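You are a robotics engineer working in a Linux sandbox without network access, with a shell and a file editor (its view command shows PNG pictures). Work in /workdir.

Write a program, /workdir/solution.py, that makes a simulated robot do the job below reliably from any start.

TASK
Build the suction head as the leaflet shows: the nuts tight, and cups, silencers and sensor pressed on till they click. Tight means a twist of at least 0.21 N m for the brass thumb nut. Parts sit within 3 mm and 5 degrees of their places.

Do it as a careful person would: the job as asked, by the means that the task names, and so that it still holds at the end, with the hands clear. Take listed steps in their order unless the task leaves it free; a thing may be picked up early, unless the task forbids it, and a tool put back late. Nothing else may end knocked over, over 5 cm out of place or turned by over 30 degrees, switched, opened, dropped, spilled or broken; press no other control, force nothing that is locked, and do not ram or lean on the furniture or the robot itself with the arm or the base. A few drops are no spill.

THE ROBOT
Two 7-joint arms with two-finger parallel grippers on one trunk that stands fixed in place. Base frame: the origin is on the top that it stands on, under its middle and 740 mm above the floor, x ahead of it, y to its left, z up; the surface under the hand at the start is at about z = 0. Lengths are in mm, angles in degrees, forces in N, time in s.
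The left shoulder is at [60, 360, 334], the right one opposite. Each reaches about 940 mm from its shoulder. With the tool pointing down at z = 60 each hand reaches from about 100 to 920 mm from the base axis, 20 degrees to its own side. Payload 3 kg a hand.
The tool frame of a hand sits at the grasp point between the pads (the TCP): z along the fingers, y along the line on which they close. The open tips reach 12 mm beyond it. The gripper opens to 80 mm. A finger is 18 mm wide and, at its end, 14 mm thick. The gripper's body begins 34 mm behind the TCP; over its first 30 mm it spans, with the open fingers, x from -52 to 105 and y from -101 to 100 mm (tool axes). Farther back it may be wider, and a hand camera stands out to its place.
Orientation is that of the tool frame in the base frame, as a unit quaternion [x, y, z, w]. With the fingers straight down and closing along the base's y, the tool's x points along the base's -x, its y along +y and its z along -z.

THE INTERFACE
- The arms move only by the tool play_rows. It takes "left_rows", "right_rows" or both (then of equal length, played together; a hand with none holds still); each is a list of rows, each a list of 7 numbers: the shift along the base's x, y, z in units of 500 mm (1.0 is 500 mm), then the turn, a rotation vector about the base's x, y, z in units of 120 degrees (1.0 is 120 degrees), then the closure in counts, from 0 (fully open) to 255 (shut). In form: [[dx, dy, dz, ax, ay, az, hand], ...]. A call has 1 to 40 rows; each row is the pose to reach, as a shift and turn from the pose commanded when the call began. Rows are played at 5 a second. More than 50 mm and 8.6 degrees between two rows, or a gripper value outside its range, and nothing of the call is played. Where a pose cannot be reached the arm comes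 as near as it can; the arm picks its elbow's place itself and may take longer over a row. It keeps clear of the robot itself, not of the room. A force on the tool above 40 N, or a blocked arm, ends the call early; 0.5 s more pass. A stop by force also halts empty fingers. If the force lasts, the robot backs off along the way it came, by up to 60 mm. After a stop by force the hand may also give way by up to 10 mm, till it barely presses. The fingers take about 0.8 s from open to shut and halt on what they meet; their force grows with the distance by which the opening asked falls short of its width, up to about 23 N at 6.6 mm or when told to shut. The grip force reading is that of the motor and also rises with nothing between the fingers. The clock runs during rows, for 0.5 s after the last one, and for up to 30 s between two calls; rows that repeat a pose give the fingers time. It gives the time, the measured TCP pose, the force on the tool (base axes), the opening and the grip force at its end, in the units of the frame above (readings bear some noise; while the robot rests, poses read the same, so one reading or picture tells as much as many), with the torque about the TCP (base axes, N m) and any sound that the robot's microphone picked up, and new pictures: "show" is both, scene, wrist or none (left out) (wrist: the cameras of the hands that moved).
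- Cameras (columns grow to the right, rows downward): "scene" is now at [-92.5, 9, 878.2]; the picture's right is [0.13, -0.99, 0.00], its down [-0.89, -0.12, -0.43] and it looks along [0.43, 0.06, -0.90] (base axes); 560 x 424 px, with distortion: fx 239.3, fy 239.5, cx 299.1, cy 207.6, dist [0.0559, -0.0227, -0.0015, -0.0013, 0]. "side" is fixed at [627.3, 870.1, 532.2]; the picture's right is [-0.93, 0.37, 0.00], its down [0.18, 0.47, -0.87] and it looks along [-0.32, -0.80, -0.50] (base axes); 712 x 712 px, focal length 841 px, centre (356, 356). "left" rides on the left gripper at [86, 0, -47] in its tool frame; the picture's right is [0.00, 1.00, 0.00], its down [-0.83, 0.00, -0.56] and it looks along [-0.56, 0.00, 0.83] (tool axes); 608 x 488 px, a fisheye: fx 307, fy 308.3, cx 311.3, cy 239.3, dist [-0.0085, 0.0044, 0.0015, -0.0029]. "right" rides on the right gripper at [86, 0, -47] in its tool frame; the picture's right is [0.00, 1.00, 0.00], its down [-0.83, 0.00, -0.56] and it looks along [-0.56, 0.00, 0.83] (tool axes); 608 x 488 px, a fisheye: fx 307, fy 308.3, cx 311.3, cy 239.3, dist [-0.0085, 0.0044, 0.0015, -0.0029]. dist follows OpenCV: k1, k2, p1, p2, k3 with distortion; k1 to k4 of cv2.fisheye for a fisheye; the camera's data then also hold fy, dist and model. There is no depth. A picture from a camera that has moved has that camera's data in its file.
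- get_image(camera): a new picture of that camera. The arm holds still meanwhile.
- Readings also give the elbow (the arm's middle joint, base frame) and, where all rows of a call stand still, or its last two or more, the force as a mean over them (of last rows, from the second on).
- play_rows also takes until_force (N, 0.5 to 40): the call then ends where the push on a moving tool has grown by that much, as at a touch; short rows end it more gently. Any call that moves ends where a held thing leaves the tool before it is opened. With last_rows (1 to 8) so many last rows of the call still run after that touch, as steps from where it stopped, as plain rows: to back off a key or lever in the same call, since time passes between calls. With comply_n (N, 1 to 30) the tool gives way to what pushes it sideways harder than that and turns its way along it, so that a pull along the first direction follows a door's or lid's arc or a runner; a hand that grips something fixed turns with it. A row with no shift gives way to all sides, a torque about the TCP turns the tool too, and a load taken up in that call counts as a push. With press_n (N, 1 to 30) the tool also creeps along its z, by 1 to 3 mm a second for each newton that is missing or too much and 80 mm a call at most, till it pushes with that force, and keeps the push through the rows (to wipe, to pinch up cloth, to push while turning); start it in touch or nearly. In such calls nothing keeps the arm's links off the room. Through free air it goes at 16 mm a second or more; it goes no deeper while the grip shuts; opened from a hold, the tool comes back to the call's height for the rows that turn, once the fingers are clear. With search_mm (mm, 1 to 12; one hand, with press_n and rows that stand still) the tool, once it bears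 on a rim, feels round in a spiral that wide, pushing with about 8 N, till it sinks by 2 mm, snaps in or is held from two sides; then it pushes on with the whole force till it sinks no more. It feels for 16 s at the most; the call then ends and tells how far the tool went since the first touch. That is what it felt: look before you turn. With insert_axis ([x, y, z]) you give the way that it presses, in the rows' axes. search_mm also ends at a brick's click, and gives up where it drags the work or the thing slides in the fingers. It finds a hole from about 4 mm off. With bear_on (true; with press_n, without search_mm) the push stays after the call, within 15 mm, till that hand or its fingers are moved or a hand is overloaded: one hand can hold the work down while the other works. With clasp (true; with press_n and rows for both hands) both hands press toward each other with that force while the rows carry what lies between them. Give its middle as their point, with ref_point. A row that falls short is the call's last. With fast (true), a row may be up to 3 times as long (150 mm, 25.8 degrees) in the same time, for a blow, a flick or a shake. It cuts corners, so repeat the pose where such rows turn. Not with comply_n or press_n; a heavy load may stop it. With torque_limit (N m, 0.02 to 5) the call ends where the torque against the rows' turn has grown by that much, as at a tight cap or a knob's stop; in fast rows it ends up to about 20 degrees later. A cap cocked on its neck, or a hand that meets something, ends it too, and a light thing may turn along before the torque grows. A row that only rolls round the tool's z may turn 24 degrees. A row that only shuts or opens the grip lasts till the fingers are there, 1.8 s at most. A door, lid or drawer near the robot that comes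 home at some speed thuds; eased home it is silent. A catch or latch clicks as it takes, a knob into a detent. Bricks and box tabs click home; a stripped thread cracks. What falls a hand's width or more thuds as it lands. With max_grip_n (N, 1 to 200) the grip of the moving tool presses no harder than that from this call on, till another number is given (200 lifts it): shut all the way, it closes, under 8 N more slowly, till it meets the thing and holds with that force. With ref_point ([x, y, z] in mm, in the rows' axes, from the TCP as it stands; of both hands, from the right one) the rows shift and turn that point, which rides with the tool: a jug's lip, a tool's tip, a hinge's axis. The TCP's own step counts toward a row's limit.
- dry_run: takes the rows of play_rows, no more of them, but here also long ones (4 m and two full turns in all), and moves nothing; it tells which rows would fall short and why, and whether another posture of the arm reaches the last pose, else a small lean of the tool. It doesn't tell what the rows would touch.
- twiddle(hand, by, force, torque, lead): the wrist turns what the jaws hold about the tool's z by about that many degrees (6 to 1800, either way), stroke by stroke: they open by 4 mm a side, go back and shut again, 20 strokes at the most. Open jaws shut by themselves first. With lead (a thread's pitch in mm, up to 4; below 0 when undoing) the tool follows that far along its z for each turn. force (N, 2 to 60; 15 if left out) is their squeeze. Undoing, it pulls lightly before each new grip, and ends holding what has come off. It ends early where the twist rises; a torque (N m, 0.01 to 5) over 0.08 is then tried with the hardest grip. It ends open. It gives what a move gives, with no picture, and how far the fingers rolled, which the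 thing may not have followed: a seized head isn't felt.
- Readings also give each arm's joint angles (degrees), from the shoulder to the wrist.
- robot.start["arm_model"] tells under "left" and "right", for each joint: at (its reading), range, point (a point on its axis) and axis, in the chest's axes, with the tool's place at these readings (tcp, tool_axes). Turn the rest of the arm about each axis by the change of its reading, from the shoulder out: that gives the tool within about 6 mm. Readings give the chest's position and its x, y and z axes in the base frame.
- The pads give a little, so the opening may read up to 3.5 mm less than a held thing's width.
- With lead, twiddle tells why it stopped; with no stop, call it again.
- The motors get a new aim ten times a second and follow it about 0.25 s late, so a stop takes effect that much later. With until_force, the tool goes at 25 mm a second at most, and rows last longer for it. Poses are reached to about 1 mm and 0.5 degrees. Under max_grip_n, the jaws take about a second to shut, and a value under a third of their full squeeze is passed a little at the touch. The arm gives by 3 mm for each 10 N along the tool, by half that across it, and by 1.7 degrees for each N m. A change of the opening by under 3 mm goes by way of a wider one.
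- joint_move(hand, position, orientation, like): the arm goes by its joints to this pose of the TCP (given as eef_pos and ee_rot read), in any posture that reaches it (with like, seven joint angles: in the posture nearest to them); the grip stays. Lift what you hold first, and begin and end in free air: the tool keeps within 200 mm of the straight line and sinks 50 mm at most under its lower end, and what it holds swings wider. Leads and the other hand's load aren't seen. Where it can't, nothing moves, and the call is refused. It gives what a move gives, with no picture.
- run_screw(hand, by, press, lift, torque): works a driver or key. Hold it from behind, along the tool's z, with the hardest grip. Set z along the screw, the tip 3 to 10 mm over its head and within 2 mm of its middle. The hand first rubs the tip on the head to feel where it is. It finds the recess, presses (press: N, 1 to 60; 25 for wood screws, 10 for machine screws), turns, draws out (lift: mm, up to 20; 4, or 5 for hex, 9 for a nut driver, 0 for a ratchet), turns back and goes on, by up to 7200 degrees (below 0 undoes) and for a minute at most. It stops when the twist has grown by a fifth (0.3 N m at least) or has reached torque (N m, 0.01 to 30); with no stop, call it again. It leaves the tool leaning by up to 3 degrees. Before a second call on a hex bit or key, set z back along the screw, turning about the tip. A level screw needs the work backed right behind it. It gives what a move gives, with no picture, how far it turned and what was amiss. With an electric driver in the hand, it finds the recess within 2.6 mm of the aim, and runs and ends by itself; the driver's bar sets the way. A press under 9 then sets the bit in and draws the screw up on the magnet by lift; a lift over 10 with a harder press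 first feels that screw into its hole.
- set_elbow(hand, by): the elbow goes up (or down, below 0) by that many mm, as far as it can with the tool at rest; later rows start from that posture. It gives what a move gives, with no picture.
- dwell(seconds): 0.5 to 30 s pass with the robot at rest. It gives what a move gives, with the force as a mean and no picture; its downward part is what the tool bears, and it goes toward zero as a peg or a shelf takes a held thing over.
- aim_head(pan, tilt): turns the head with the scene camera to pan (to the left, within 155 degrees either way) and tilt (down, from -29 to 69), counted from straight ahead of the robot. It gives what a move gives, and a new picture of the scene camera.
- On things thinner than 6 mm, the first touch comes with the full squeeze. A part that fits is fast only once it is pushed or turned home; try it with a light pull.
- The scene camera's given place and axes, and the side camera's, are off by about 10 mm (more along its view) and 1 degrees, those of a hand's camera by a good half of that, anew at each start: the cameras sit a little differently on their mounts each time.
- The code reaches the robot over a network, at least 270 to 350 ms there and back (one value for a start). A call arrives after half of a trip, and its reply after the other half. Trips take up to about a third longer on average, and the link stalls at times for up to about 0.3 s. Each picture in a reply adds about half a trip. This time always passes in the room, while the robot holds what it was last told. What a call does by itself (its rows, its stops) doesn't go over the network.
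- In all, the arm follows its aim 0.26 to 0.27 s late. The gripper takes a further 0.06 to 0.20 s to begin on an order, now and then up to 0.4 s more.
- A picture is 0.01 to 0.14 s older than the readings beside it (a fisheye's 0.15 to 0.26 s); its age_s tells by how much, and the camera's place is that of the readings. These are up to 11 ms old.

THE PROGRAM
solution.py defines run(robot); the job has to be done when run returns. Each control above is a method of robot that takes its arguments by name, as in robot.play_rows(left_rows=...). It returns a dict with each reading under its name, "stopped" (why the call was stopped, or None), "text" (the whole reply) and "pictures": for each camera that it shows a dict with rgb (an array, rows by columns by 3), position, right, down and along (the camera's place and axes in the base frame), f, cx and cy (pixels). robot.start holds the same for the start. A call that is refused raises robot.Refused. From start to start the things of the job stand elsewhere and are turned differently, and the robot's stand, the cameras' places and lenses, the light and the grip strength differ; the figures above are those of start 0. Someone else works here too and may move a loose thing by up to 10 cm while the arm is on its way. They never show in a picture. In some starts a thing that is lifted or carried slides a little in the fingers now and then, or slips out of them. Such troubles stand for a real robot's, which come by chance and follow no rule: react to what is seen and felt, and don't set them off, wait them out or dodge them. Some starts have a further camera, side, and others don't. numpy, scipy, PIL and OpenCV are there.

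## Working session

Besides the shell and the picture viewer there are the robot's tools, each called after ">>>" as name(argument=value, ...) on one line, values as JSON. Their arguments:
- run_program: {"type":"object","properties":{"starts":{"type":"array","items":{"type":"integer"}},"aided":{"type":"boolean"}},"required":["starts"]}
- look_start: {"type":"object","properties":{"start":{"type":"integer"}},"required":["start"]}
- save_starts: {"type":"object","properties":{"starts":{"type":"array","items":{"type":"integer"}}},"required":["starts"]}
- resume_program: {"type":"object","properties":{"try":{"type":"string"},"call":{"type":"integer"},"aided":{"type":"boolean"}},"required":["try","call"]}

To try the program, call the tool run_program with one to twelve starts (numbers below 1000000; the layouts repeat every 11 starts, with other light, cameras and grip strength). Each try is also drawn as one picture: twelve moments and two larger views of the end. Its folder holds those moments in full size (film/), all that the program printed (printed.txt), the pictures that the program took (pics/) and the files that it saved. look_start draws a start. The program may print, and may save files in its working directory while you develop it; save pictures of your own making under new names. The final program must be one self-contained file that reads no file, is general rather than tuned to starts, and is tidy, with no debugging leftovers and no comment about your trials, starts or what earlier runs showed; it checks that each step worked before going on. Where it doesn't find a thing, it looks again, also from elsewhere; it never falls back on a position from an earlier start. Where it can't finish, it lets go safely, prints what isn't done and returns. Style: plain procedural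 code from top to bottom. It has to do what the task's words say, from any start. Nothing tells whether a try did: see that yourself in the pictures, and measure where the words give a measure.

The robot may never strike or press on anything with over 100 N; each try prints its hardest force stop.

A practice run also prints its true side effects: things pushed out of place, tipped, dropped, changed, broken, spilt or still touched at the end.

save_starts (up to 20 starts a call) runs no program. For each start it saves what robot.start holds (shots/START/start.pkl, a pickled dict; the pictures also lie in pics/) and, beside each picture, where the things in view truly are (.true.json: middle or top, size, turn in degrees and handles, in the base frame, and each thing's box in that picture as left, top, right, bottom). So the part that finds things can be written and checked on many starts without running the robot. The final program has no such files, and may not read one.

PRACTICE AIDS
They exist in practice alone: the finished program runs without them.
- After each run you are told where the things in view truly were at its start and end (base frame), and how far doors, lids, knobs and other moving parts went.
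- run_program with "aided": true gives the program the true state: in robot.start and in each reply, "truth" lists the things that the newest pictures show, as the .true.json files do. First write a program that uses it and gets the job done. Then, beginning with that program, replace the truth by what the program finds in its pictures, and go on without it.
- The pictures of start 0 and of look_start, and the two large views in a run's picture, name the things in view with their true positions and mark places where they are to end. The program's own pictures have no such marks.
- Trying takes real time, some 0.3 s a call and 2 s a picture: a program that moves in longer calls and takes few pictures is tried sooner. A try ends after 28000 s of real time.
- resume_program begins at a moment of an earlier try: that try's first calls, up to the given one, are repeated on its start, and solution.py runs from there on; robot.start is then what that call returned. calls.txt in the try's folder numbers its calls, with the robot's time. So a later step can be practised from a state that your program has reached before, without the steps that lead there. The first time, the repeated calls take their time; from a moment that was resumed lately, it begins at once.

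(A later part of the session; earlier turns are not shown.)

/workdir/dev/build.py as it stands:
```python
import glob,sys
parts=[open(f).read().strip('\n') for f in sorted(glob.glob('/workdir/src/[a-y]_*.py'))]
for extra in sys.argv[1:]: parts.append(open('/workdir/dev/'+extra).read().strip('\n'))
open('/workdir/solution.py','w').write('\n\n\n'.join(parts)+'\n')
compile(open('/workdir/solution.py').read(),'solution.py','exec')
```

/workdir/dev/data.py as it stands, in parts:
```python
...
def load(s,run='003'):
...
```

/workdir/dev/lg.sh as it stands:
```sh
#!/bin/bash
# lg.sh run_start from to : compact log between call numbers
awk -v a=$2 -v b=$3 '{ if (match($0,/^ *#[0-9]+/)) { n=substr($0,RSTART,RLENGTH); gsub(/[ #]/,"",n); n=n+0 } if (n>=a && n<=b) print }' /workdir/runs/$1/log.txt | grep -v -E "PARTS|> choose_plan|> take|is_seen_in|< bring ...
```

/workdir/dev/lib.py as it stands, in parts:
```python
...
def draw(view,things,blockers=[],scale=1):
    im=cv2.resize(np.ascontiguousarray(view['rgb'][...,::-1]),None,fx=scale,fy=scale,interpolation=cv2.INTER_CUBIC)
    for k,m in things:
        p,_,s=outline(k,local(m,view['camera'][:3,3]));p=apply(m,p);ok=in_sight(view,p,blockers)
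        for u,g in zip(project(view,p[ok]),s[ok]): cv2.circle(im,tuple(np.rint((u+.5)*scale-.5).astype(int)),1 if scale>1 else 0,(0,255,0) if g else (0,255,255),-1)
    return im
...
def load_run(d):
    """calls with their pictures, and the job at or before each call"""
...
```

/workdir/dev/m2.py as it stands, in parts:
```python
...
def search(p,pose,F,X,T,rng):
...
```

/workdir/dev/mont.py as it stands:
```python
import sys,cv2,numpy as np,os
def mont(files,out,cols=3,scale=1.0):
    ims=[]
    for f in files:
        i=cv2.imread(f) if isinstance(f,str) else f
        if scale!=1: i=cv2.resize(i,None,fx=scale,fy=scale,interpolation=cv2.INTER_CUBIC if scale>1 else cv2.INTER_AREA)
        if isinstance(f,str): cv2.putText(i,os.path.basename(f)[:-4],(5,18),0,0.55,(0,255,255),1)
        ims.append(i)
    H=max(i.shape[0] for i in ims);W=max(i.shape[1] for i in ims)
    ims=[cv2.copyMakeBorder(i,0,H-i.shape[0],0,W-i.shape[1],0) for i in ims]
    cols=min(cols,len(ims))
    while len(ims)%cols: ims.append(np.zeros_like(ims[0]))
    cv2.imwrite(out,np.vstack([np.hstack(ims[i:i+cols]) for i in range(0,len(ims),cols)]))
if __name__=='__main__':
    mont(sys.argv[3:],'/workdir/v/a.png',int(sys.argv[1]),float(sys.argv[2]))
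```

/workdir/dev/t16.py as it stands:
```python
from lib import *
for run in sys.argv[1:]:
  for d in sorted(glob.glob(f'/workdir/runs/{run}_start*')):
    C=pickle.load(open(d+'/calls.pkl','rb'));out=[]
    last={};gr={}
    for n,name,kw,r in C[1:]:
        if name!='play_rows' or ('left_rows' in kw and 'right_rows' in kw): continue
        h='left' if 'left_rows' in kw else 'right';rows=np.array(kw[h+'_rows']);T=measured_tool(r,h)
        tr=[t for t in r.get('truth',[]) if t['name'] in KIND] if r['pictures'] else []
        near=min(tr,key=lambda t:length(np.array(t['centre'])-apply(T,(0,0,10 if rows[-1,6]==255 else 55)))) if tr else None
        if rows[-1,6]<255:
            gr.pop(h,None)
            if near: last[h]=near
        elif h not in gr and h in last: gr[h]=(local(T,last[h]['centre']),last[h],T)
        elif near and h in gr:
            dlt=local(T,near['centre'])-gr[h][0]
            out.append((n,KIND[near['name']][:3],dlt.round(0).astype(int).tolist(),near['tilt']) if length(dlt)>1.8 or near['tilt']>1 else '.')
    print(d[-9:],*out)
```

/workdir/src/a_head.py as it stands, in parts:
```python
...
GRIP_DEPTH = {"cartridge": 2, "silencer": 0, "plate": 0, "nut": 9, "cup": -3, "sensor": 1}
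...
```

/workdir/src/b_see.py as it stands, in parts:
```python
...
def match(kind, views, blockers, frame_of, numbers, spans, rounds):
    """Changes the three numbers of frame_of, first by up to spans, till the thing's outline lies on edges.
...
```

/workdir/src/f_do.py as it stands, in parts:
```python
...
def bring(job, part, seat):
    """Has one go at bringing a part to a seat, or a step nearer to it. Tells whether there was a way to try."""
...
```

```bash
cd /workdir/dev; ./lg.sh 022_start116 210 300 150
```

```text
#210 t606 r 1 {uf: 4} [482.8 -336.8 19.6] 44.8 -0.1 op 35.2 F [-0.3 -0.1 -0.9] 
#211 t608 r 2 [482.7 -336.8 19.5] 44.8 -0.1 op 25.5 F [0.8 -0.2 0.0] 
< take grip(held [-0.0 0.0 19.5]) nut@[482.6 -336.6 8.0] s0.49
#212 t615 r 28 [346.7 -216.6 111.7] 129.9 0.0 op 25.2 F [-0.1 -0.1 -0.9] PIC
> start_thread right [347.2 -216.2 81.5 130.1 0.0]
#213 t617 r 5 {uf: 4} [348.0 -216.0 95.2] 130.5 0.0 op 25.2 F [0.2 0.6 -0.7] 
#214 t618 r 1 {uf: 4} [346.9 -215.6 94.2] 129.9 0.0 op 25.2 F [-0.4 0.4 -0.2] 
#215 t620 r 8 {uf: 4} [347.7 -215.8 91.2] 129.9 0.0 op 25.2 F [-0.2 -0.2 1.1] row 6: FORCE 
#216 t622 r 6 {uf: 3} [347.6 -215.9 95.3] 129.9 -0.1 op 25.2 F [-0.3 -0.8 -0.5] 
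< resists_pull False 
#217 t623 r 1 {uf: 4} [347.2 -215.8 94.9] 130.1 0.0 op 25.2 F [-0.2 -1.1 -0.4] 
#218 t625 r 8 {uf: 4} [347.0 -215.4 91.1] 129.9 0.0 op 25.2 F [-0.4 0.0 0.9] row 5: FORCE 
#219 t631 r 10 {p: 6 s: 3} [348.8 -217.8 83.2] 129.6 1.2 op 25.2 F [-1.5 1.3 2.2] row 10: SANK [1.8 -1.8 -7.6] 
#220 t632 r 6 {tl: 0.2} [348.7 -218.5 84.6] 123.8 1.2 op 25.2 F [1.0 2.1 2.0] M-0.12 row 3: TORQUE 
#221 t633 r 6 {uf: 3} [348.7 -218.6 85.0] 123.9 0.8 op 25.2 F [0.1 -0.8 -0.2] row 2: FORCE 
< resists_pull True 
< start_thread True 
> tighten right [347.2 -216.2 88.0 90.1 0.0] nut@[347.2 -216.2 70.0]
#222 t635 r 2 [348.6 -218.8 85.5] 123.8 1.1 op 35.0 F [-0.5 -0.2 3.3] 
#223 t636 r 2 [347.8 -216.6 87.1] 130.5 0.0 op 35.0 F [-0.2 0.4 -0.1] 
#224 t647 r 35 [346.5 -216.0 87.9] 49.7 -0.1 op 15.8 F [1.0 0.6 -0.6] 
> gap_under_nut right [347.2 -216.2 88.0 90.1 0.0] nut@[347.2 -216.2 70.0]
#225 t648 r 2 [346.5 -216.0 87.8] 49.9 -0.1 op 34.9 F [0.0 -0.7 0.4] 
#226 t650 r 7 [347.6 -216.2 104.6] 90.3 -0.2 op 34.9 F [0.4 0.6 0.1] 
#227 t652 r 2 [347.6 -216.3 104.5] 90.2 -0.2 op 9.6 F [0.2 0.1 -0.2] 
#228 t656 r 12 {uf: 3} [347.3 -215.4 90.3] 90.2 0.1 op 10.1 F [0.4 0.5 0.2] row 12: FORCE 
#229 t657 r 1 [347.1 -217.6 104.0] 90.2 0.1 op 9.6 F [-0.2 -0.3 -0.4] 
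< gap_under_nut 0.30 
> twist_nut right [347.2 -216.2 88.0 90.1 0.0]
#230 t658 r 2 [347.2 -217.5 103.9] 90.2 0.1 op 34.8 F [0.1 -0.6 0.2] 
#231 t660 r 5 [346.9 -215.9 83.6] 99.7 0.1 op 34.8 F [-0.3 -0.1 0.4] 
#232 t661 r 1 {uf: 4} [347.3 -216.1 83.5] 100.2 -0.2 op 34.8 F [0.1 0.2 0.0] 
#233 t663 r 2 [347.3 -216.1 83.5] 100.2 -0.3 op 25.3 F [-1.1 -0.1 0.8] 
#234 t664 r 1 [347.7 -215.5 83.4] 96.3 -0.2 op 25.3 F [-0.6 -0.9 0.3] 
#235 t665 r 1 [347.6 -215.3 83.3] 92.1 -0.2 op 25.3 F [0.7 0.3 1.2] 
#236 t666 r 1 [347.6 -215.3 83.9] 88.1 -0.2 op 25.3 F [0.7 -0.1 -0.4] 
#237 t667 r 1 [347.1 -215.9 84.5] 84.2 -0.2 op 25.3 F [0.6 0.2 -0.5] 
#238 t668 r 1 [347.0 -216.1 84.5] 80.3 -0.2 op 25.3 F [-0.7 -0.6 0.7] 
#239 t669 r 1 [346.9 -215.9 83.7] 76.4 -0.2 op 25.3 F [-0.7 -0.1 0.2] 
#240 t671 r 1 [346.9 -216.0 84.1] 72.3 -0.1 op 25.3 F [-0.2 -1.3 1.3] 
#241 t672 r 1 [346.5 -215.9 83.8] 68.2 -0.2 op 25.3 F [0.4 0.3 -0.6] 
#242 t673 r 1 [346.7 -215.5 83.5] 64.3 -0.3 op 25.3 F [-0.4 1.0 -0.2] 
#243 t675 r 2 [346.6 -215.5 83.4] 64.4 -0.3 op 35.1 F [0.5 0.2 0.1] 
#244 t677 r 6 [347.8 -216.0 84.2] 100.0 0.2 op 35.1 F [0.5 -0.3 0.0] 
#245 t678 r 1 {uf: 4} [346.8 -215.3 83.1] 99.8 0.2 op 35.1 F [-0.4 0.2 0.3] 
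#246 t679 r 1 {uf: 4} [347.5 -216.9 83.1] 100.3 0.2 op 35.1 F [0.1 0.1 0.1] 
#247 t680 r 1 {uf: 4} [347.4 -216.8 83.8] 100.3 -0.0 op 35.1 F [0.5 0.2 -0.6] 
#248 t682 r 2 [347.3 -216.8 85.0] 100.3 -0.5 op 15.2 F [-1.4 0.5 3.9] 
#249 t683 r 1 [346.9 -216.8 84.9] 96.2 -0.5 op 15.2 F [-0.4 -1.1 3.0] 
#250 t684 r 1 [347.0 -217.1 84.8] 92.3 -0.5 op 15.2 F [-1.2 0.0 3.7] 
#251 t685 r 1 [347.0 -217.1 84.7] 88.4 -0.6 op 15.2 F [-0.6 -0.9 4.7] 
#252 t686 r 1 [346.8 -217.3 84.7] 84.2 -0.5 op 15.2 F [-0.1 -1.8 3.9] 
#253 t687 r 1 [346.8 -217.2 84.7] 80.3 -0.5 op 15.2 F [-0.2 -0.4 3.7] 
#254 t688 r 1 [347.0 -217.1 84.7] 76.1 -0.5 op 15.2 F [0.0 0.0 4.3] 
#255 t689 r 1 [347.2 -217.0 84.7] 72.3 -0.6 op 15.2 F [0.6 -0.3 4.1] 
#256 t690 r 1 [347.1 -217.0 84.7] 68.1 -0.6 op 15.2 F [-1.9 -1.0 4.4] 
#257 t691 r 1 [347.2 -217.1 84.7] 64.1 -0.4 op 15.2 F [-3.5 1.3 4.1] 
#258 t693 r 2 [347.1 -217.1 84.6] 64.1 -0.4 op 35.1 F [0.5 0.1 -0.3] 
#259 t696 r 8 [347.4 -215.7 82.9] 100.2 0.0 op 35.1 F [-0.6 -0.1 0.0] 
#260 t697 r 1 {uf: 4} [347.0 -216.5 82.8] 100.1 0.0 op 35.1 F [0.4 -0.2 -0.1] 
#261 t698 r 1 {uf: 4} [346.9 -216.5 82.8] 100.1 0.0 op 35.1 F [0.6 -0.6 0.4] 
#262 t699 r 1 {uf: 4} [347.4 -215.6 84.0] 99.7 0.2 op 35.1 F [0.6 0.2 0.7] 
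#263 t700 r 2 [347.5 -215.5 84.8] 99.7 0.1 op 15.2 F [-1.0 1.8 3.8] row 1: the force on the tool passed its limit 
#264 t701 r 1 [347.8 -215.8 84.8] 95.8 0.2 op 15.2 F [-0.9 -0.6 3.5] 
#265 t702 r 1 [347.7 -215.9 84.9] 91.8 0.1 op 15.2 F [-0.4 -0.3 -0.4] 
#266 t704 r 1 [347.6 -215.9 84.6] 87.7 0.1 op 15.2 F [-1.0 -0.2 2.5] 
#267 t705 r 1 [347.5 -215.9 84.6] 83.9 0.2 op 15.2 F [-0.7 0.7 3.3] 
#268 t706 r 1 [347.6 -215.9 84.5] 79.8 0.0 op 15.2 F [-0.4 0.5 2.5] 
#269 t707 r 1 [347.4 -216.0 84.5] 75.8 0.1 op 15.2 F [-0.9 0.3 3.6] 
#270 t708 r 1 [347.4 -216.0 84.5] 71.4 0.1 op 15.2 F [-0.3 -0.1 -0.2] 
#271 t709 r 1 [347.5 -216.0 84.5] 67.8 0.1 op 15.2 F [0.9 0.4 0.4] 
#272 t710 r 1 [347.7 -215.6 84.6] 63.8 0.1 op 15.2 F [-1.1 0.2 -0.1] 
< twist_nut False 
#273 t712 r 2 [347.7 -215.7 84.5] 63.8 0.1 op 35.2 F [-1.2 -0.2 0.5] 
#274 t715 r 10 [347.6 -216.0 87.9] 129.9 -0.0 op 35.2 F [0.0 1.4 -0.7] 
#275 t717 r 5 [347.3 -215.2 88.1] 49.8 0.0 op 15.0 F [2.9 1.5 0.0] 
> gap_under_nut right [347.2 -216.2 88.0 90.1 0.0] nut@[347.2 -216.2 70.0]
#276 t718 r 2 [346.7 -215.9 88.0] 49.9 0.0 op 35.2 F [-0.6 0.2 0.6] 
#277 t721 r 7 [346.9 -216.7 103.4] 90.3 -0.2 op 35.2 F [0.2 0.3 -0.8] 
#278 t722 r 2 [346.8 -216.7 103.3] 90.1 -0.2 op 10.0 F [0.7 0.1 -0.2] 
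#279 t725 r 11 {uf: 3} [346.5 -216.9 90.4] 90.1 -0.2 op 10.0 F [0.0 0.1 1.3] row 11: FORCE 
#280 t726 r 1 [347.9 -215.8 103.3] 90.1 -0.2 op 10.0 F [0.2 0.1 0.2] 
< gap_under_nut 0.40 
> twist_nut right [347.2 -216.2 88.0 90.1 0.0]
#281 t728 r 2 [348.1 -216.0 103.4] 90.1 0.4 op 34.9 F [0.4 -0.2 0.9] 
#282 t730 r 5 [348.0 -215.5 85.5] 100.2 -0.2 op 34.9 F [0.2 0.3 0.4] 
#283 t731 r 1 {uf: 4} [347.0 -216.2 83.2] 100.2 -0.2 op 34.9 F [0.5 -0.4 -0.7] 
#284 t733 r 2 [347.0 -216.1 83.3] 100.2 -0.2 op 25.1 F [0.8 0.4 0.5] 
#285 t734 r 1 [346.9 -216.1 83.2] 96.2 -0.2 op 25.1 F [0.7 0.2 0.8] 
#286 t735 r 1 [346.9 -216.1 83.1] 92.4 -0.2 op 25.1 F [0.4 -0.2 0.6] 
#287 t736 r 1 [347.0 -216.2 83.0] 88.1 -0.1 op 25.1 F [-0.1 0.0 0.7] 
#288 t737 r 1 [346.9 -216.3 83.0] 84.1 -0.1 op 25.1 F [-0.6 0.2 -0.4] 
#289 t738 r 1 [346.9 -216.3 82.9] 80.3 -0.1 op 25.1 F [-0.5 0.9 -0.7] 
#290 t739 r 1 [346.9 -216.3 82.8] 76.3 -0.1 op 25.1 F [0.6 0.2 0.7] 
#291 t740 r 1 [346.2 -216.7 83.1] 72.2 -0.1 op 25.1 F [1.4 0.7 -0.5] 
#292 t741 r 1 [346.3 -216.7 83.0] 68.2 -0.1 op 25.1 F [-0.1 0.4 0.6] 
#293 t742 r 1 [346.3 -216.6 83.0] 64.2 -0.2 op 25.1 F [-0.1 0.0 0.6] 
#294 t744 r 2 [346.3 -216.6 83.0] 64.2 -0.2 op 35.0 F [0.0 0.0 0.3] 
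#295 t746 r 6 [347.4 -215.2 82.7] 100.0 0.3 op 35.0 F [-0.5 -0.1 -0.2] 
#296 t747 r 1 {uf: 4} [346.5 -216.0 83.8] 100.0 0.2 op 35.0 F [0.5 -0.2 -0.3] 
#297 t748 r 1 {uf: 4} [347.6 -216.6 83.9] 100.4 -0.1 op 35.0 F [-0.6 -0.4 0.3] 
#298 t749 r 1 {uf: 4} [347.6 -216.5 83.8] 99.8 0.0 op 35.0 F [0.7 0.5 -0.6] 
#299 t751 r 2 [347.4 -216.5 83.7] 99.8 -0.1 op 25.3 F [-0.9 -0.3 0.0] 
#300 t752 r 1 [347.5 -216.5 83.7] 96.0 -0.1 op 25.3 F [0.6 -1.1 -0.2] 
```

```bash
cd /workdir/dev; cat > t18.py <<'E'
"""where the hand was at the end of each press / set-down, against the plan; grip force"""
import re,sys,glob,numpy as np,pickle
for f in sorted(glob.glob('/workdir/runs/%s*/log.txt'%sys.argv[1])):
    out=[];cur=None
    for l in open(f):
        l=l.strip()
        m=re.match(r'> (press_in|set_down) \w+ (\w+) .*\[([^\[]*)\]$',l)
        if m: cur=(m.group(1),m.group(2),np.array(eval(m.group(3))));pos=None
        m=re.match(r'#(\d+) t\d+ [lr] \d+ .*?\[(.*?)\]',l)
        if m and cur:
            pos=np.array(eval(m.group(2)));n=m.group(1)
        if cur and pos is not None and (l.startswith('< press_in') or cur[0]=='set_down'):
            d=pos-cur[2][:3];out.append('%s%s%s'%('_'*(cur[0]=='set_down'),cur[1][:2],'%.0f'%d[2] if np.hypot(*d[:2])<1.6 and abs(d[2])<2.5 else '#%s%s'%(n,d.round(1).tolist())));cur=None
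    C=pickle.load(open(f.replace('log.txt','calls.pkl'),'rb'))
    print(f.split('/')[-2][-3:],'grip %.0f'%np.percentile([max(r.get('left_finger_force',0),r.get('right_finger_force',0)) for _,_,_,r in C],90),*out)
E
python t18.py 022; for r in "110 259 265" "115 268 275" "116 104 111" "116 195 201" "120 110 117" "120 190 197"; do set -- $r; echo == $1; ./lg.sh 022_start$1 $2 $3 150 | tail -7 | head -4; done
```

```text
110 grip 30
111 grip 24
112 grip 39
113 grip 42
114 grip 42
115 grip 23
116 grip 24
117 grip 26
118 grip 34
119 grip 40
120 grip 22
== 110
#262 t711 l 6 {uf: 4} [159.6 -140.9 20.5] -90.2 -0.2 op 42.4 F [0.6 0.2 0.3] 
#263 t713 l 2 [160.1 -140.8 20.6] -89.7 0.2 op 26.4 F [0.6 -1.1 0.5] 
< take grip(held [-0.1 0.0 20.6]) nut@[160.3 -140.9 8.0] s0.62
#264 t717 l 18 [332.1 -116.7 134.3] -50.2 -0.4 op 0.0 F [-0.4 0.2 0.0] row 16: the held thing left the tool; the comma thud PIC
== 115
#272 t745 r 1 {uf: 4} [540.9 -400.8 20.8] 15.1 -0.0 op 41.4 F [0.9 -0.1 -0.7] 
#273 t746 r 2 [540.9 -400.7 20.7] 15.2 -0.0 op 25.5 F [-0.4 0.9 -0.4] 
< take grip(held [-0.6 -0.0 20.7]) nut@[541.4 -400.1 8.0] s0.62
#274 t751 r 32 [429.0 -250.2 164.1] 72.9 0.1 op 0.0 F [-0.6 -0.1 0.0] row 20: the held thing left the tool; the comm thud PIC
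== 116
#108 t306 r 1 {uf: 4} [250.5 -548.0 19.8] -30.0 9.7 op 41.7 F [0.7 0.4 0.0] 
#109 t307 r 2 [250.4 -548.0 19.6] -30.0 9.7 op 26.8 F [-0.7 0.3 -0.2] 
< take grip(held [-1.7 0.0 19.6]) nut@[249.1 -546.8 8.0] s0.58
#110 t310 r 16 [261.7 -552.6 106.4] -30.0 10.1 op 0.0 F [-1.0 0.5 0.3] row 9: the held thing left the tool; the comma PIC
== 116
#198 t575 r 1 {uf: 4} [491.3 -389.8 19.8] 45.0 0.2 op 42.9 F [-0.3 -1.3 0.6] 
#199 t577 r 2 [491.1 -390.0 19.7] 45.0 -0.0 op 27.0 F [0.0 -0.1 -0.3] 
< take grip(held [0.3 0.0 19.7]) nut@[490.7 -390.1 8.0] s0.65
#200 t580 r 28 [489.1 -387.8 165.8] 45.8 -0.2 op 0.2 F [0.1 -0.1 0.6] row 12: the held thing left the tool; the comm PIC
== 120
#114 t326 l 7 {uf: 4} [356.8 274.0 20.2] -0.0 -0.2 op 42.6 F [0.6 0.0 -0.3] 
#115 t327 l 2 [356.7 274.0 20.2] -0.0 -0.2 op 26.8 F [0.3 -0.9 0.8] 
< take grip(held [-0.1 0.0 20.2]) nut@[356.8 274.5 8.0] s0.60
#116 t331 l 26 [365.4 213.8 164.8] -11.8 0.3 op 0.0 F [-0.1 0.4 -0.4] row 14: the held thing left the tool; the comma thud thud PIC
== 120
#194 t545 r 1 {uf: 4} [216.6 -411.4 18.2] -60.2 40.1 op 41.9 F [0.3 -0.6 0.9] 
#195 t546 r 2 [216.6 -411.3 18.1] -60.2 40.1 op 26.7 F [-0.4 0.8 0.5] 
< take grip(held [-7.0 -0.0 17.8]) nut@[213.3 -406.1 8.0] s0.64
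#196 t549 r 22 [244.1 -441.4 104.0] -63.3 39.7 op 0.0 F [-0.3 -0.1 0.1] row 10: the held thing left the tool; the comm PIC
```

```bash
cd /workdir/dev; sed -i "s/> (press_in|set_down) \\\\w+ /> (press_in|set_down) +\\\\w+ /" t18.py; python t18.py 022; python - <<'E'
import pickle,glob,numpy as np
for s,n in ((110,264),(115,274),(116,110),(116,200),(116,1351),(116,1362),(116,1580),(120,116),(120,196)):
    C={c[0]:c for c in pickle.load(open(f'../runs/022_start{s}/calls.pkl','rb'))}
    _,name,kw,r=C[n];h='left' if 'left_rows' in kw else 'right';R=np.array(kw[h+'_rows'])
    print(s,n,r['stopped'][:150],C[n-1][3][h+'_finger_force'],round(r['time_s']-C[n-1][3]['time_s'],1),np.linalg.norm(np.diff(R[:,:3],axis=0)*500,axis=1).round().astype(int).tolist())
E
```

```text
110 grip 30 _pl1 ca0 ca0 si-0 si-1 pl0 pl0 _nu-0
111 grip 24 ca0 ca-0 si-0 si-0 pl0 pl0 _nu-0 _nu-1 _nu0 cu-0 cu#585[0.6, -0.7, -7.5] _cu0 cu-0 cu-1 _cu0 cu-0 cu-0 se-0
112 grip 39 _pl0 _se0 ca0 _ca0 ca-0 si-0 si-0 pl1 pl0 _nu0 _nu-0 cu0 cu-1 cu-1 cu-0 _cu-0 _cu#428[0.5, -0.4, 2.7] cu-0 _cu-1 cu-0 se0
113 grip 42 ca-0 ca-1 si-0 si-0 pl1 pl-0 _nu1 _nu-1 _nu-1 cu-1 cu-1 cu-0 cu-1 cu#400[-0.4, 4.1, 0.6] cu-0 se0
114 grip 42 _nu#21[-0.7, 1.8, 0.4] ca0 ca0 si-0 si-0 pl0 pl0 _nu0 cu-1 cu-0 cu-0 cu-0 cu-0 cu-0 se-0
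115 grip 23 _nu#21[1.8, -0.2, -0.1] ca0 ca-0 _si-0 si-0 si-0 pl0 pl0 _nu0 cu#516[-0.2, 0.4, -3.1] cu-0 cu-0 cu-0 cu-0 cu-1 se0
116 grip 24 _cu-0 ca-0 ca-0 si-0 si-0 pl0 pl0 _nu0 _nu0 _nu#479[0.4, -0.2, 6.2] _nu#751[0.0, -0.3, 5.5] _nu#1034[-0.5, -0.1, 6.0] _nu#1313[0.0, -0.2, 6.0] _nu#1342[0.9, 0.1, 5.0] _cu1 cu-0 cu-0 cu-0 cu-0 cu-0 cu-0 se-2
117 grip 26 _pl-2 ca0 ca-0 si-0 si-0 pl-0 pl-0 _nu0 _nu#312[1.5, -1.0, -0.5] _nu-0 cu-0 cu-1 cu-1 cu-0 cu-1
118 grip 34 _ca0 ca#35[-1.0, -1.5, 0.1] ca-0 si-0 si-0 pl0 pl-0 cu-1 cu-0 _cu1 cu-0 cu-0 cu-0 cu-0 se0
119 grip 40 ca-0 ca#40[-1.5, 0.7, -0.1] _si-1 si-0 si-0 pl0 pl-0 _nu#137[0.3, 2.4, -0.7] _nu#147[1.9, 0.2, -0.1] cu-0 cu-0 cu-0 cu-0 cu-1 cu-1 se0
120 grip 22 _ca-1 ca-0 ca-0 si-0 _si0 si-0 _pl0 pl0 pl0 _nu1
110 264 stopped in row 16 (left hand): the held thing left the tool; the commanded pose is now the measured one 30.1 3.9 [16, 16, 16, 16, 23, 23, 0, 28, 29, 29, 29, 30, 30, 0, 23, 0, 0]
115 274 stopped in row 20 (right hand): the held thing left the tool; the commanded pose is now the measured one 23.1 4.7 [16, 16, 16, 16, 19, 19, 19, 19, 0, 26, 25, 24, 23, 23, 23, 22, 22, 21, 21, 20, 21, 20, 20, 20, 20, 0, 18, 18, 18, 0, 0]
116 110 stopped in row 9 (right hand): the held thing left the tool; the commanded pose is now the measured one 23.9 2.6 [16, 16, 16, 16, 16, 0, 35, 35, 35, 0, 18, 18, 18, 0, 0]
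116 200 stopped in row 12 (right hand): the held thing left the tool; the commanded pose is now the measured one 23.7 3.1 [16, 16, 16, 16, 19, 19, 19, 19, 0, 21, 20, 20, 19, 19, 19, 19, 18, 17, 17, 19, 19, 0, 18, 18, 18, 0, 0]
116 1351 stopped in row 21 (right hand): the held thing left the tool; the commanded pose is now the measured one 23.7 4.9 [16, 16, 16, 16, 19, 19, 19, 19, 0, 36, 34, 33, 32, 30, 28, 27, 25, 25, 27, 0, 18, 18, 18, 0, 0]
116 1362 stopped in row 9 (right hand): the held thing left the tool; the commanded pose is now the measured one 24.0 2.5 [16, 16, 16, 16, 23, 23, 0, 39, 38, 38, 38, 38, 38, 38, 0, 23, 0, 0]
116 1580 stopped in row 18 (left hand): the held thing left the tool; the commanded pose is now the measured one 24.8 4.3 [16, 16, 16, 16, 16, 0, 37, 36, 36, 36, 37, 35, 37, 36, 36, 0, 18, 18, 18, 0, 0]
120 116 stopped in row 14 (left hand): the held thing left the tool; the commanded pose is now the measured one 22.2 3.5 [16, 16, 16, 16, 19, 19, 19, 19, 0, 37, 32, 37, 36, 37, 36, 37, 36, 37, 36, 0, 18, 18, 18, 0, 0]
120 196 stopped in row 10 (right hand): the held thing left the tool; the commanded pose is now the measured one 22.1 2.8 [16, 16, 16, 16, 16, 0, 40, 40, 39, 40, 39, 39, 40, 39, 39, 0, 18, 18, 18, 0, 0]
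```

```bash
cd /workdir/dev; cat x_exp.py; ls ../runs/022_start116/*.pkl | xargs -n1 basename | tr '\n' ' '; head -20 ../runs/022_start116/calls.txt | cut -c1-150; ./lg.sh 022_start116 0 14 150 | tail -8
```

```text
def _run(robot):
    job = {"robot": robot, "reply": robot.start, "sounds": "", "opening": {hand: 20 for hand in HANDS}}
    h='right';A=lambda *a:np.array(a,float)
    def go(p):
        here=pose_now(job,h); move_to(job,h,np.r_[here[:2],200,here[3:]]); move(job,h,swing(h,pose_now(job,h),np.r_[p[:2],200,p[3:]])); move_to(job,h,p)
    def touch(tag,p,d):
        settle(job,h,p); move_to(job,h,shifted(p,d),step=0.8,until_force=3); q=pose_now(job,h); _say('T',tag,q.round(1).tolist(),job['reply'][h+'_opening'],job['reply'][h+'_ft_force'],bool(job['reply']['stopped'])); move_to(job,h,p)
    go(A(450,-440,40,0,0))
    for p,z in ((0,17),(20,19),(35,20),(45,20),(55,26),(62,33),(70,42)): touch('pitch',A(450,-440,z,0,p),(0,0,-25))
calls.pkl job013.pkl job024.pkl job038.pkl job050.pkl job063.pkl job078.pkl job088.pkl job100.pkl job1036.pkl job115.pkl job130.pkl job1315.pkl job1344.pkl job1355.pkl job1366.pkl job140.pkl job1428.pkl job1502.pkl job1560.pkl job1584.pkl job1594.pkl job1605.pkl job1617.pkl job1654.pkl job1664.pkl job1700.pkl job1713.pkl job1726.pkl job1744.pkl job193.pkl job204.pkl job481.pkl job753.pkl 1 3.2 s play_rows
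2 6.2 s play_rows
3 11.6 s play_rows
4 14.9 s play_rows
5 19.5 s play_rows
6 22.8 s play_rows
7 25.8 s play_rows
8 29.7 s play_rows
9 34.0 s play_rows
10 37.2 s play_rows
11 41.9 s play_rows
12 45.2 s play_rows
13 48.3 s play_rows
14 72.0 s dry_run
15 75.3 s play_rows
16 77.7 s play_rows
17 79.8 s play_rows
18 80.9 s play_rows
19 82.0 s play_rows
20 83.7 s play_rows
#12 t45 r 11 [314.4 -306.3 246.1] 90.1 -4.1 op 80.1 F [-0.2 0.2 0.0] PIC
#13 t48 r 10 [359.6 -294.8 243.3] 50.2 34.4 op 80.1 F [-0.8 0.1 0.3] PIC
< survey True cpu 16.0 
BASE [ 315.04317006 -100.22841409 0. ] 0.0800872423278667 {'left': array([-1.68989624 -8.97850879 -5.63710596 -0.04166928 0.45547221,
0.05435329]) 'right': array([ 3.64214011 1.65173025 2.45946466 0.11554438 0.19045981,
-0.75608553])}
> bring cup@[450.6 -45.7 16.5] s0.72 None
< choose_plan plan(right table grip [450.1 -45.9 27.0 15.0 10.0] end [499.5 -560.0 27.0 330.0 10.0]) 
```

```bash
cd /workdir/dev; cat > x_exp.py <<'E'
def _load(robot,path):
    job=_pk.load(open(path,'rb')); job.update(robot=robot,reply=robot.start); return job
def _run(robot):
    job=_load(robot,'/workdir/runs/022_start116/job100.pkl')
    GRIP_DEPTH['nut']=3.5
    for i in range(12):
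        part=[p for p in job['parts'] if p['kind']=='nut'][0]
        bring(job,part,None)
E
cd ..; python dev/build.py x_log.py x_exp.py
```

```text
(no output)
```

>>> resume_program(try="022_start116", call=100, aided=true)

```text
start 116: the program ran to its end; ended at 626 s after 126 calls; force stops 0; side effects: none; picture: runs/023_start116/film.png
truly, at the start (base frame, mm): slotted side plate middle [397.0, 105.0, 31.0], turned 78.0 degrees; slotted side plate middle [398.0, -296.0, 31.0], turned 164.0 degrees; ejector cartridge middle [172.0, -86.0, 21.0], turned -26.0 degrees; ejector cartridge middle [232.0, -267.0, 21.0], turned -36.0 degrees; suction cup middle [215.0, 384.0, 17.0], turned -159.0 degrees; suction cup middle [30.0, 223.0, 17.0], turned -163.0 degrees; suction cup middle [451.0, -45.0, 17.0], turned 175.0 degrees; suction cup middle [115.0, 51.0, 17.0], turned 162.0 degrees; suction cup middle [355.0, 196.0, 25.0], turned 75.0 degrees; suction cup middle [443.0, 237.0, 17.0], turned 88.0 degrees; brass thumb nut middle [159.0, -35.0, 8.0], turned -106.0 degrees; brass thumb nut middle [243.0, 128.0, 8.0], turned 26.0 degrees; brass thumb nut middle [490.0, -390.0, 8.0], turned 33.0 degrees; brass thumb nut middle [249.0, -547.0, 8.0], turned -112.0 degrees; silencer middle [207.0, -335.0, 17.0], turned 101.0 degrees; silencer middle [372.0, -477.0, 17.0], turned -44.0 degrees
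truly, at the end (base frame, mm): slotted side plate middle [316.0, 28.0, 89.0], turned 90.0 degrees; slotted side plate middle [315.0, -229.0, 89.0], turned -90.0 degrees; ejector cartridge middle [403.0, -69.0, 63.0], turned 19.0 degrees; ejector cartridge middle [402.0, -130.0, 63.0], turned -5.0 degrees; suction cup middle [215.0, 384.0, 17.0], turned -159.0 degrees; suction cup middle [500.0, -560.0, 17.0], turned 131.0 degrees; suction cup middle [115.0, 51.0, 17.0], turned 162.0 degrees; suction cup middle [355.0, 196.0, 25.0], turned 75.0 degrees; suction cup middle [443.0, 237.0, 17.0], turned 88.0 degrees; brass thumb nut middle [550.0, 349.0, 8.0], turned -47.0 degrees; brass thumb nut middle [579.0, -480.0, 8.0], turned 53.0 degrees; brass thumb nut middle [339.0, -601.0, 8.0], turned -97.0 degrees; silencer middle [403.0, -70.0, 81.0], turned 131.0 degrees; silencer middle [403.0, -130.0, 81.0], turned 16.0 degrees; carton sensor middle [430.0, -430.0, 23.0], turned 37.0 degrees; drilled block middle [285.0, -415.0, 7.0], turned -90.0 degrees
```

```bash
cd /workdir/dev; python sm.py 023 | cut -c1-250; python t16.py 023; python t18.py 023; grep "< take" ../runs/023_start116/log.txt | cut -c1-90
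```

```text
== 023_start116
jm 3 39; table nut#3 nut#14 nut#26 nut#39 nut#48 nut#59 nut#70 nut#80 nut#93 nut#104 nut#106 nut#117
9 nut r 17  [494.4 -392.5 100.1] 2.2 -0.3 op 0.0 F [0.0 -0.3 0.2]  row 9: the held thing left the tool; the comma   PIC
9 nut > put_aside  right nut grip(held [0.0 0.0 14.9])
9 nut > look_again  nut@[494.4 -392.5 8.0]
65 nut l 15  [539.0 358.6 99.7] -15.5 -0.1 op 0.0 F [-0.1 0.1 -0.2]  row 9: the held thing left the tool; the comman   PIC
65 nut > put_aside  left nut grip(held [-0.2 0.0 14.1])
65 nut > look_again  nut@[539.0 358.6 8.0]
89 nut r 28  [201.3 100.1 128.7] -179.7 0.0 op 0.0 F [0.5 -0.2 -0.7]  row 10: the held thing left the tool; the comm   PIC
89 nut > put_aside  right nut grip(held [0.2 0.0 14.4])
89 nut > look_again  nut@[201.3 100.1 8.0]
106 nut < take None  nut@[542.7 316.5 8.0] s0.50
112 nut l 15  [542.4 343.8 101.5] -29.9 0.1 op 0.1 F [0.1 -0.2 -0.8]  row 10: the held thing left the tool; the comma   PIC
112 nut > put_aside  left nut grip(held [-0.5 -0.0 14.5])
112 nut > look_again  nut@[542.4 343.8 8.0]
_start116 (9, 'nut', [3, 4, 85], 0) . . . . (65, 'nut', [-18, -41, 86], 180) . (89, 'nut', [-4, -56, 115], 180) . (112, 'nut', [1, 8, 87], 180) .
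116 grip 24 _nu1 _nu0 _nu-0 _nu#56[-1.3, -2.0, 0.1] _nu-0 _nu-0 _nu0
  < take grip(held [0.0, 0.0, 14.9])  nut@[491.3, -390.3, 8.0] s0.63
  < take grip(held [0.2, 0.0, 15.0])  nut@[243.1, 126.7, 8.0] s0.60
  < take grip(held [0.1, 0.0, 14.9])  nut@[249.3, -547.4, 8.0] s0.58
  < take grip(held [-2.3, 0.0, 19.9])  nut@[159.0, -34.7, 8.0] s0.61
  < take grip(held [-0.3, 0.0, 14.5])  nut@[490.7, -389.1, 8.0] s0.64
  < take grip(held [-0.2, 0.0, 14.1])  nut@[538.2, 360.1, 8.0] s0.66
  < take grip(held [-0.1, 0.0, 14.1])  nut@[340.6, -599.1, 8.0] s0.59
  < take grip(held [0.2, 0.0, 14.4])  nut@[199.4, 99.6, 8.0] s0.63
  < take grip(held [-0.0, 0.0, 14.4])  nut@[539.1, -441.6, 8.0] s0.65
  < take None  nut@[542.7, 316.5, 8.0] s0.50
  < take grip(held [-0.5, -0.0, 14.5])  nut@[542.6, 316.6, 8.0] s0.51
  < take grip(held [-0.1, -0.0, 14.5])  nut@[279.1, -599.8, 8.0] s0.59
```

```bash
cd /workdir/dev; python - <<'E'
import re,glob,numpy as np,collections
R=collections.defaultdict(list)
for f in sorted(glob.glob('/workdir/runs/02[23]*/log.txt')+glob.glob('/workdir/runs/018*/log.txt')):
    L=[l.strip() for l in open(f)]
    for i,l in enumerate(L):
        m=re.match(r'< take grip.*?\) +(\w+)@',l)
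        if m:
            F=eval(re.search(r'F (\[.*?\])',L[i+1]).group(1))
            if 'left the' not in L[i+1]: R[m.group(1)].append(F[2])
            R['none'].append(eval(re.search(r'F (\[.*?\])',L[i-2]).group(1))[2])
for k,v in R.items(): print(k,len(v),'%.2f +- %.2f'%(np.mean(v),np.std(v)/len(v)**.5))
E
python - <<'E'
import pickle
C=pickle.load(open('/workdir/runs/023_start116/calls.pkl','rb'))
for n,name,kw,r in C:
    if n in (8,9): print({k:v for k,v in r.items() if k not in('pictures','truth') and not k.startswith('left')})
E
cat ../runs/023_start116/printed.txt; ./lg.sh 022_start117 345 356 170
```

```text
cartridge 33 -0.03 +- 0.07
none 298 0.03 +- 0.03
silencer 32 -0.04 +- 0.09
plate 32 -1.42 +- 0.14
nut 90 -0.55 +- 0.05
cup 86 0.01 +- 0.05
sensor 12 -0.04 +- 0.11
{'stopped': None, 'time_s': 306.5, 'right_eef_pos': [491.3, -390.5, 14.9], 'right_ee_rot': [-0.004, 1.0, 0.002, 0.003], 'right_ft_force': [0.9, 0.8, 0.0], 'right_mean force': [0.22, 0.12, 0.42], 'right_moment': [0.0, 0.01, 0.01], 'right_opening': 26.9, 'right_finger_force': 24.3, 'right_joint angles': [-3.6, 24.1, -0.2, 147.4, 1.9, 8.1, -6.1], 'right_elbow': [264.1, -374.1, 585.5], "right joints allow a turn about the tool's z of": [170.0, -250.0], 'chest position': [0.1, -0.1, 334.1], 'chest axes': [[1.0, 0.0, 0.0], [0.0, 1.0, 0.0], [0.0, 0.0, 1.0]]}
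{'stopped': 'stopped in row 9 (right hand): the held thing left the tool; the commanded pose is now the measured one', 'time_s': 309.1, 'right_eef_pos': [494.4, -392.5, 100.1], 'right_ee_rot': [-0.019, 1.0, -0.003, 0.003], 'right_ft_force': [0.0, -0.3, 0.2], 'right_moment': [0.05, -0.01, 0.02], 'right_opening': 0.0, 'right_finger_force': 18.6, 'right_joint angles': [-1.6, 8.7, -2.5, 150.0, 0.1, 20.9, -6.4], 'right_elbow': [188.4, -366.9, 634.6], "right joints allow a turn about the tool's z of": [130.0, -210.0], 'chest position': [0.2, -0.1, 334.1], 'chest axes': [[1.0, 0.0, 0.0], [0.0, 1.0, 0.0], [0.0, 0.0, 1.0]], 'stopped in row 9 (right hand)': 'the held thing left the tool; the commanded pose is now the measured one'}
#345 t871 l 12 [331.5 -117.2 88.8] -49.9 0.0 op 35.5 F [0.7 0.4 -0.3] 
#346 t882 l 35 [333.6 -115.3 88.0] -129.9 0.2 op 25.4 F [5.7 2.1 -0.4] 
#347 t884 l 2 [333.6 -115.4 88.0] -130.1 0.2 op 35.2 F [-0.1 -1.5 0.1] 
#348 t887 l 12 [331.0 -116.7 88.2] -49.8 -0.3 op 35.2 F [0.1 0.8 -0.2] 
#349 t898 l 35 [333.2 -115.9 87.0] -130.4 0.0 op 25.5 F [1.5 3.2 0.2] 
#350 t900 l 2 [333.2 -115.9 87.0] -130.4 0.0 op 35.1 F [0.3 -0.1 0.4] 
#351 t903 l 12 [332.2 -116.3 87.5] -49.5 -0.2 op 35.1 F [-0.5 0.3 -0.7] 
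#352 t914 l 35 [330.5 -117.4 90.4] -131.1 0.1 op 0.1 F [0.1 0.2 1.2] row 35: the held thing left the tool; the comma 
> gap_under_nut left [332.6 -116.1 88.0 -90.0 0.0] nut@[332.6 -116.1 70.0]
#353 t916 l 2 [330.6 -117.4 90.4] -131.0 0.1 op 34.9 F [0.1 0.5 0.3] 
#354 t918 l 7 [333.1 -116.1 102.8] -90.0 -0.2 op 34.9 F [0.5 0.9 0.5] 
#355 t920 l 2 [332.9 -116.2 102.8] -90.2 -0.2 op 9.8 F [-0.4 -0.3 0.5] 
#356 t923 l 11 {uf: 3} [332.4 -115.9 90.3] -90.2 0.2 op 9.8 F [0.9 0.6 0.4] row 11: FORCE 
```

```bash
cd /workdir/dev; grep -A1 "< look_again" ../runs/022_start110/log.txt | grep -o "'nut[^']*'" | tr '\n' ' '; echo; for s in 115 116 120 111; do echo $s; grep -A1 "< look_again" ../runs/022_start$s/log.txt | grep PARTS | while read l; do echo "$l" | grep -o "'\(nut\|plate\)[^']*'" | tail -1; done; done;  grep -A1 "< look_again" ../runs/023_start116/log.txt | grep PARTS | while read l; do echo "$l" | grep -o "'\(nut\|plate\)[^']*'" | tail -1; done; ./lg.sh 022_start111 70 78 160
cat > t19.py <<'E'
from lib import *
ims=[]
for d,ns in (('022_start110',(264,265,266,267)),('022_start111',(72,391))):
    C,jobs,V=load_run(d)
    for v in V:
        if v['n'] in ns: ims.append(draw(v,[]))
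mont(ims,'/workdir/v/a.png',3)
E
python t19.py
```

```text
'nut@[150.2, 260.4, 8.0] s0.66' 'nut@[221.3, -133.8, 8.0] s0.62' 
115
'nut@[528.6, -341.3, 8.0] s0.64'
116
'nut@[247.9, -532.7, 13.3] t90 s0.57'
'nut@[338.2, -598.7, 13.3] t90 s0.58'
'nut@[484.7, -335.1, 8.0] s0.55'
'nut'
'nut'
120
'nut'
'nut'
111
'plate@[149.5, 98.3, 31.0] s0.53'
'nut@[500.0, 399.5, 8.0] s0.65'
'nut@[489.9, -389.2, 8.0] s0.65'
'nut@[545.9, 314.4, 8.0] s0.55'
'nut@[198.0, 157.0, 7.3] t180 s0.61'
'nut@[550.4, 348.6, 7.3] t180 s0.59'
#70 joint_move left [400.3 589.9 309.9] [-11.7 -7.4 -19.4 127.4 -6.7 84.4 -8.3] None
< choose_plan plan(right seat grip [188.6 141.5 54.0 56.8 0.0] end [365.1 41.7 112.0 -180.0 0.0]) 
#72 t230 r 23 [189.3 139.6 104.2] 56.7 0.0 op 19.8 F [-1.1 0.5 1.1] PIC
> look_again plate@[213.8 125.1 31.0] s0.51
#73 t232 r 5 [200.5 104.9 177.1] 60.2 9.3 op 79.9 F [-0.3 0.4 0.9] PIC
#74 t236 r 15 [193.6 137.6 176.5] -30.0 9.4 op 79.9 F [0.3 -0.3 -0.5] PIC
#75 t242 r 24 [232.5 113.4 177.0] 143.1 9.1 op 79.9 F [-0.4 -0.1 -0.4] 
#76 t244 r 3 [235.4 112.9 176.6] 150.0 9.5 op 79.9 F [-0.1 0.0 -0.1] PIC
< look_again None 
< take None plate@[213.8 125.1 31.0] s0.51
> bring plate@[149.5 98.3 31.0] s0.53 plate@[365.1 71.7 89.0]
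< choose_plan plan(right seat grip [124.3 114.4 54.0 237.4 0.0] end [365.1 41.7 112.0 -0.0 0.0]) 
#78 t249 r 14 [123.8 114.5 103.3] -122.6 -0.2 op 20.1 F [0.8 0.2 -0.2] PIC
```

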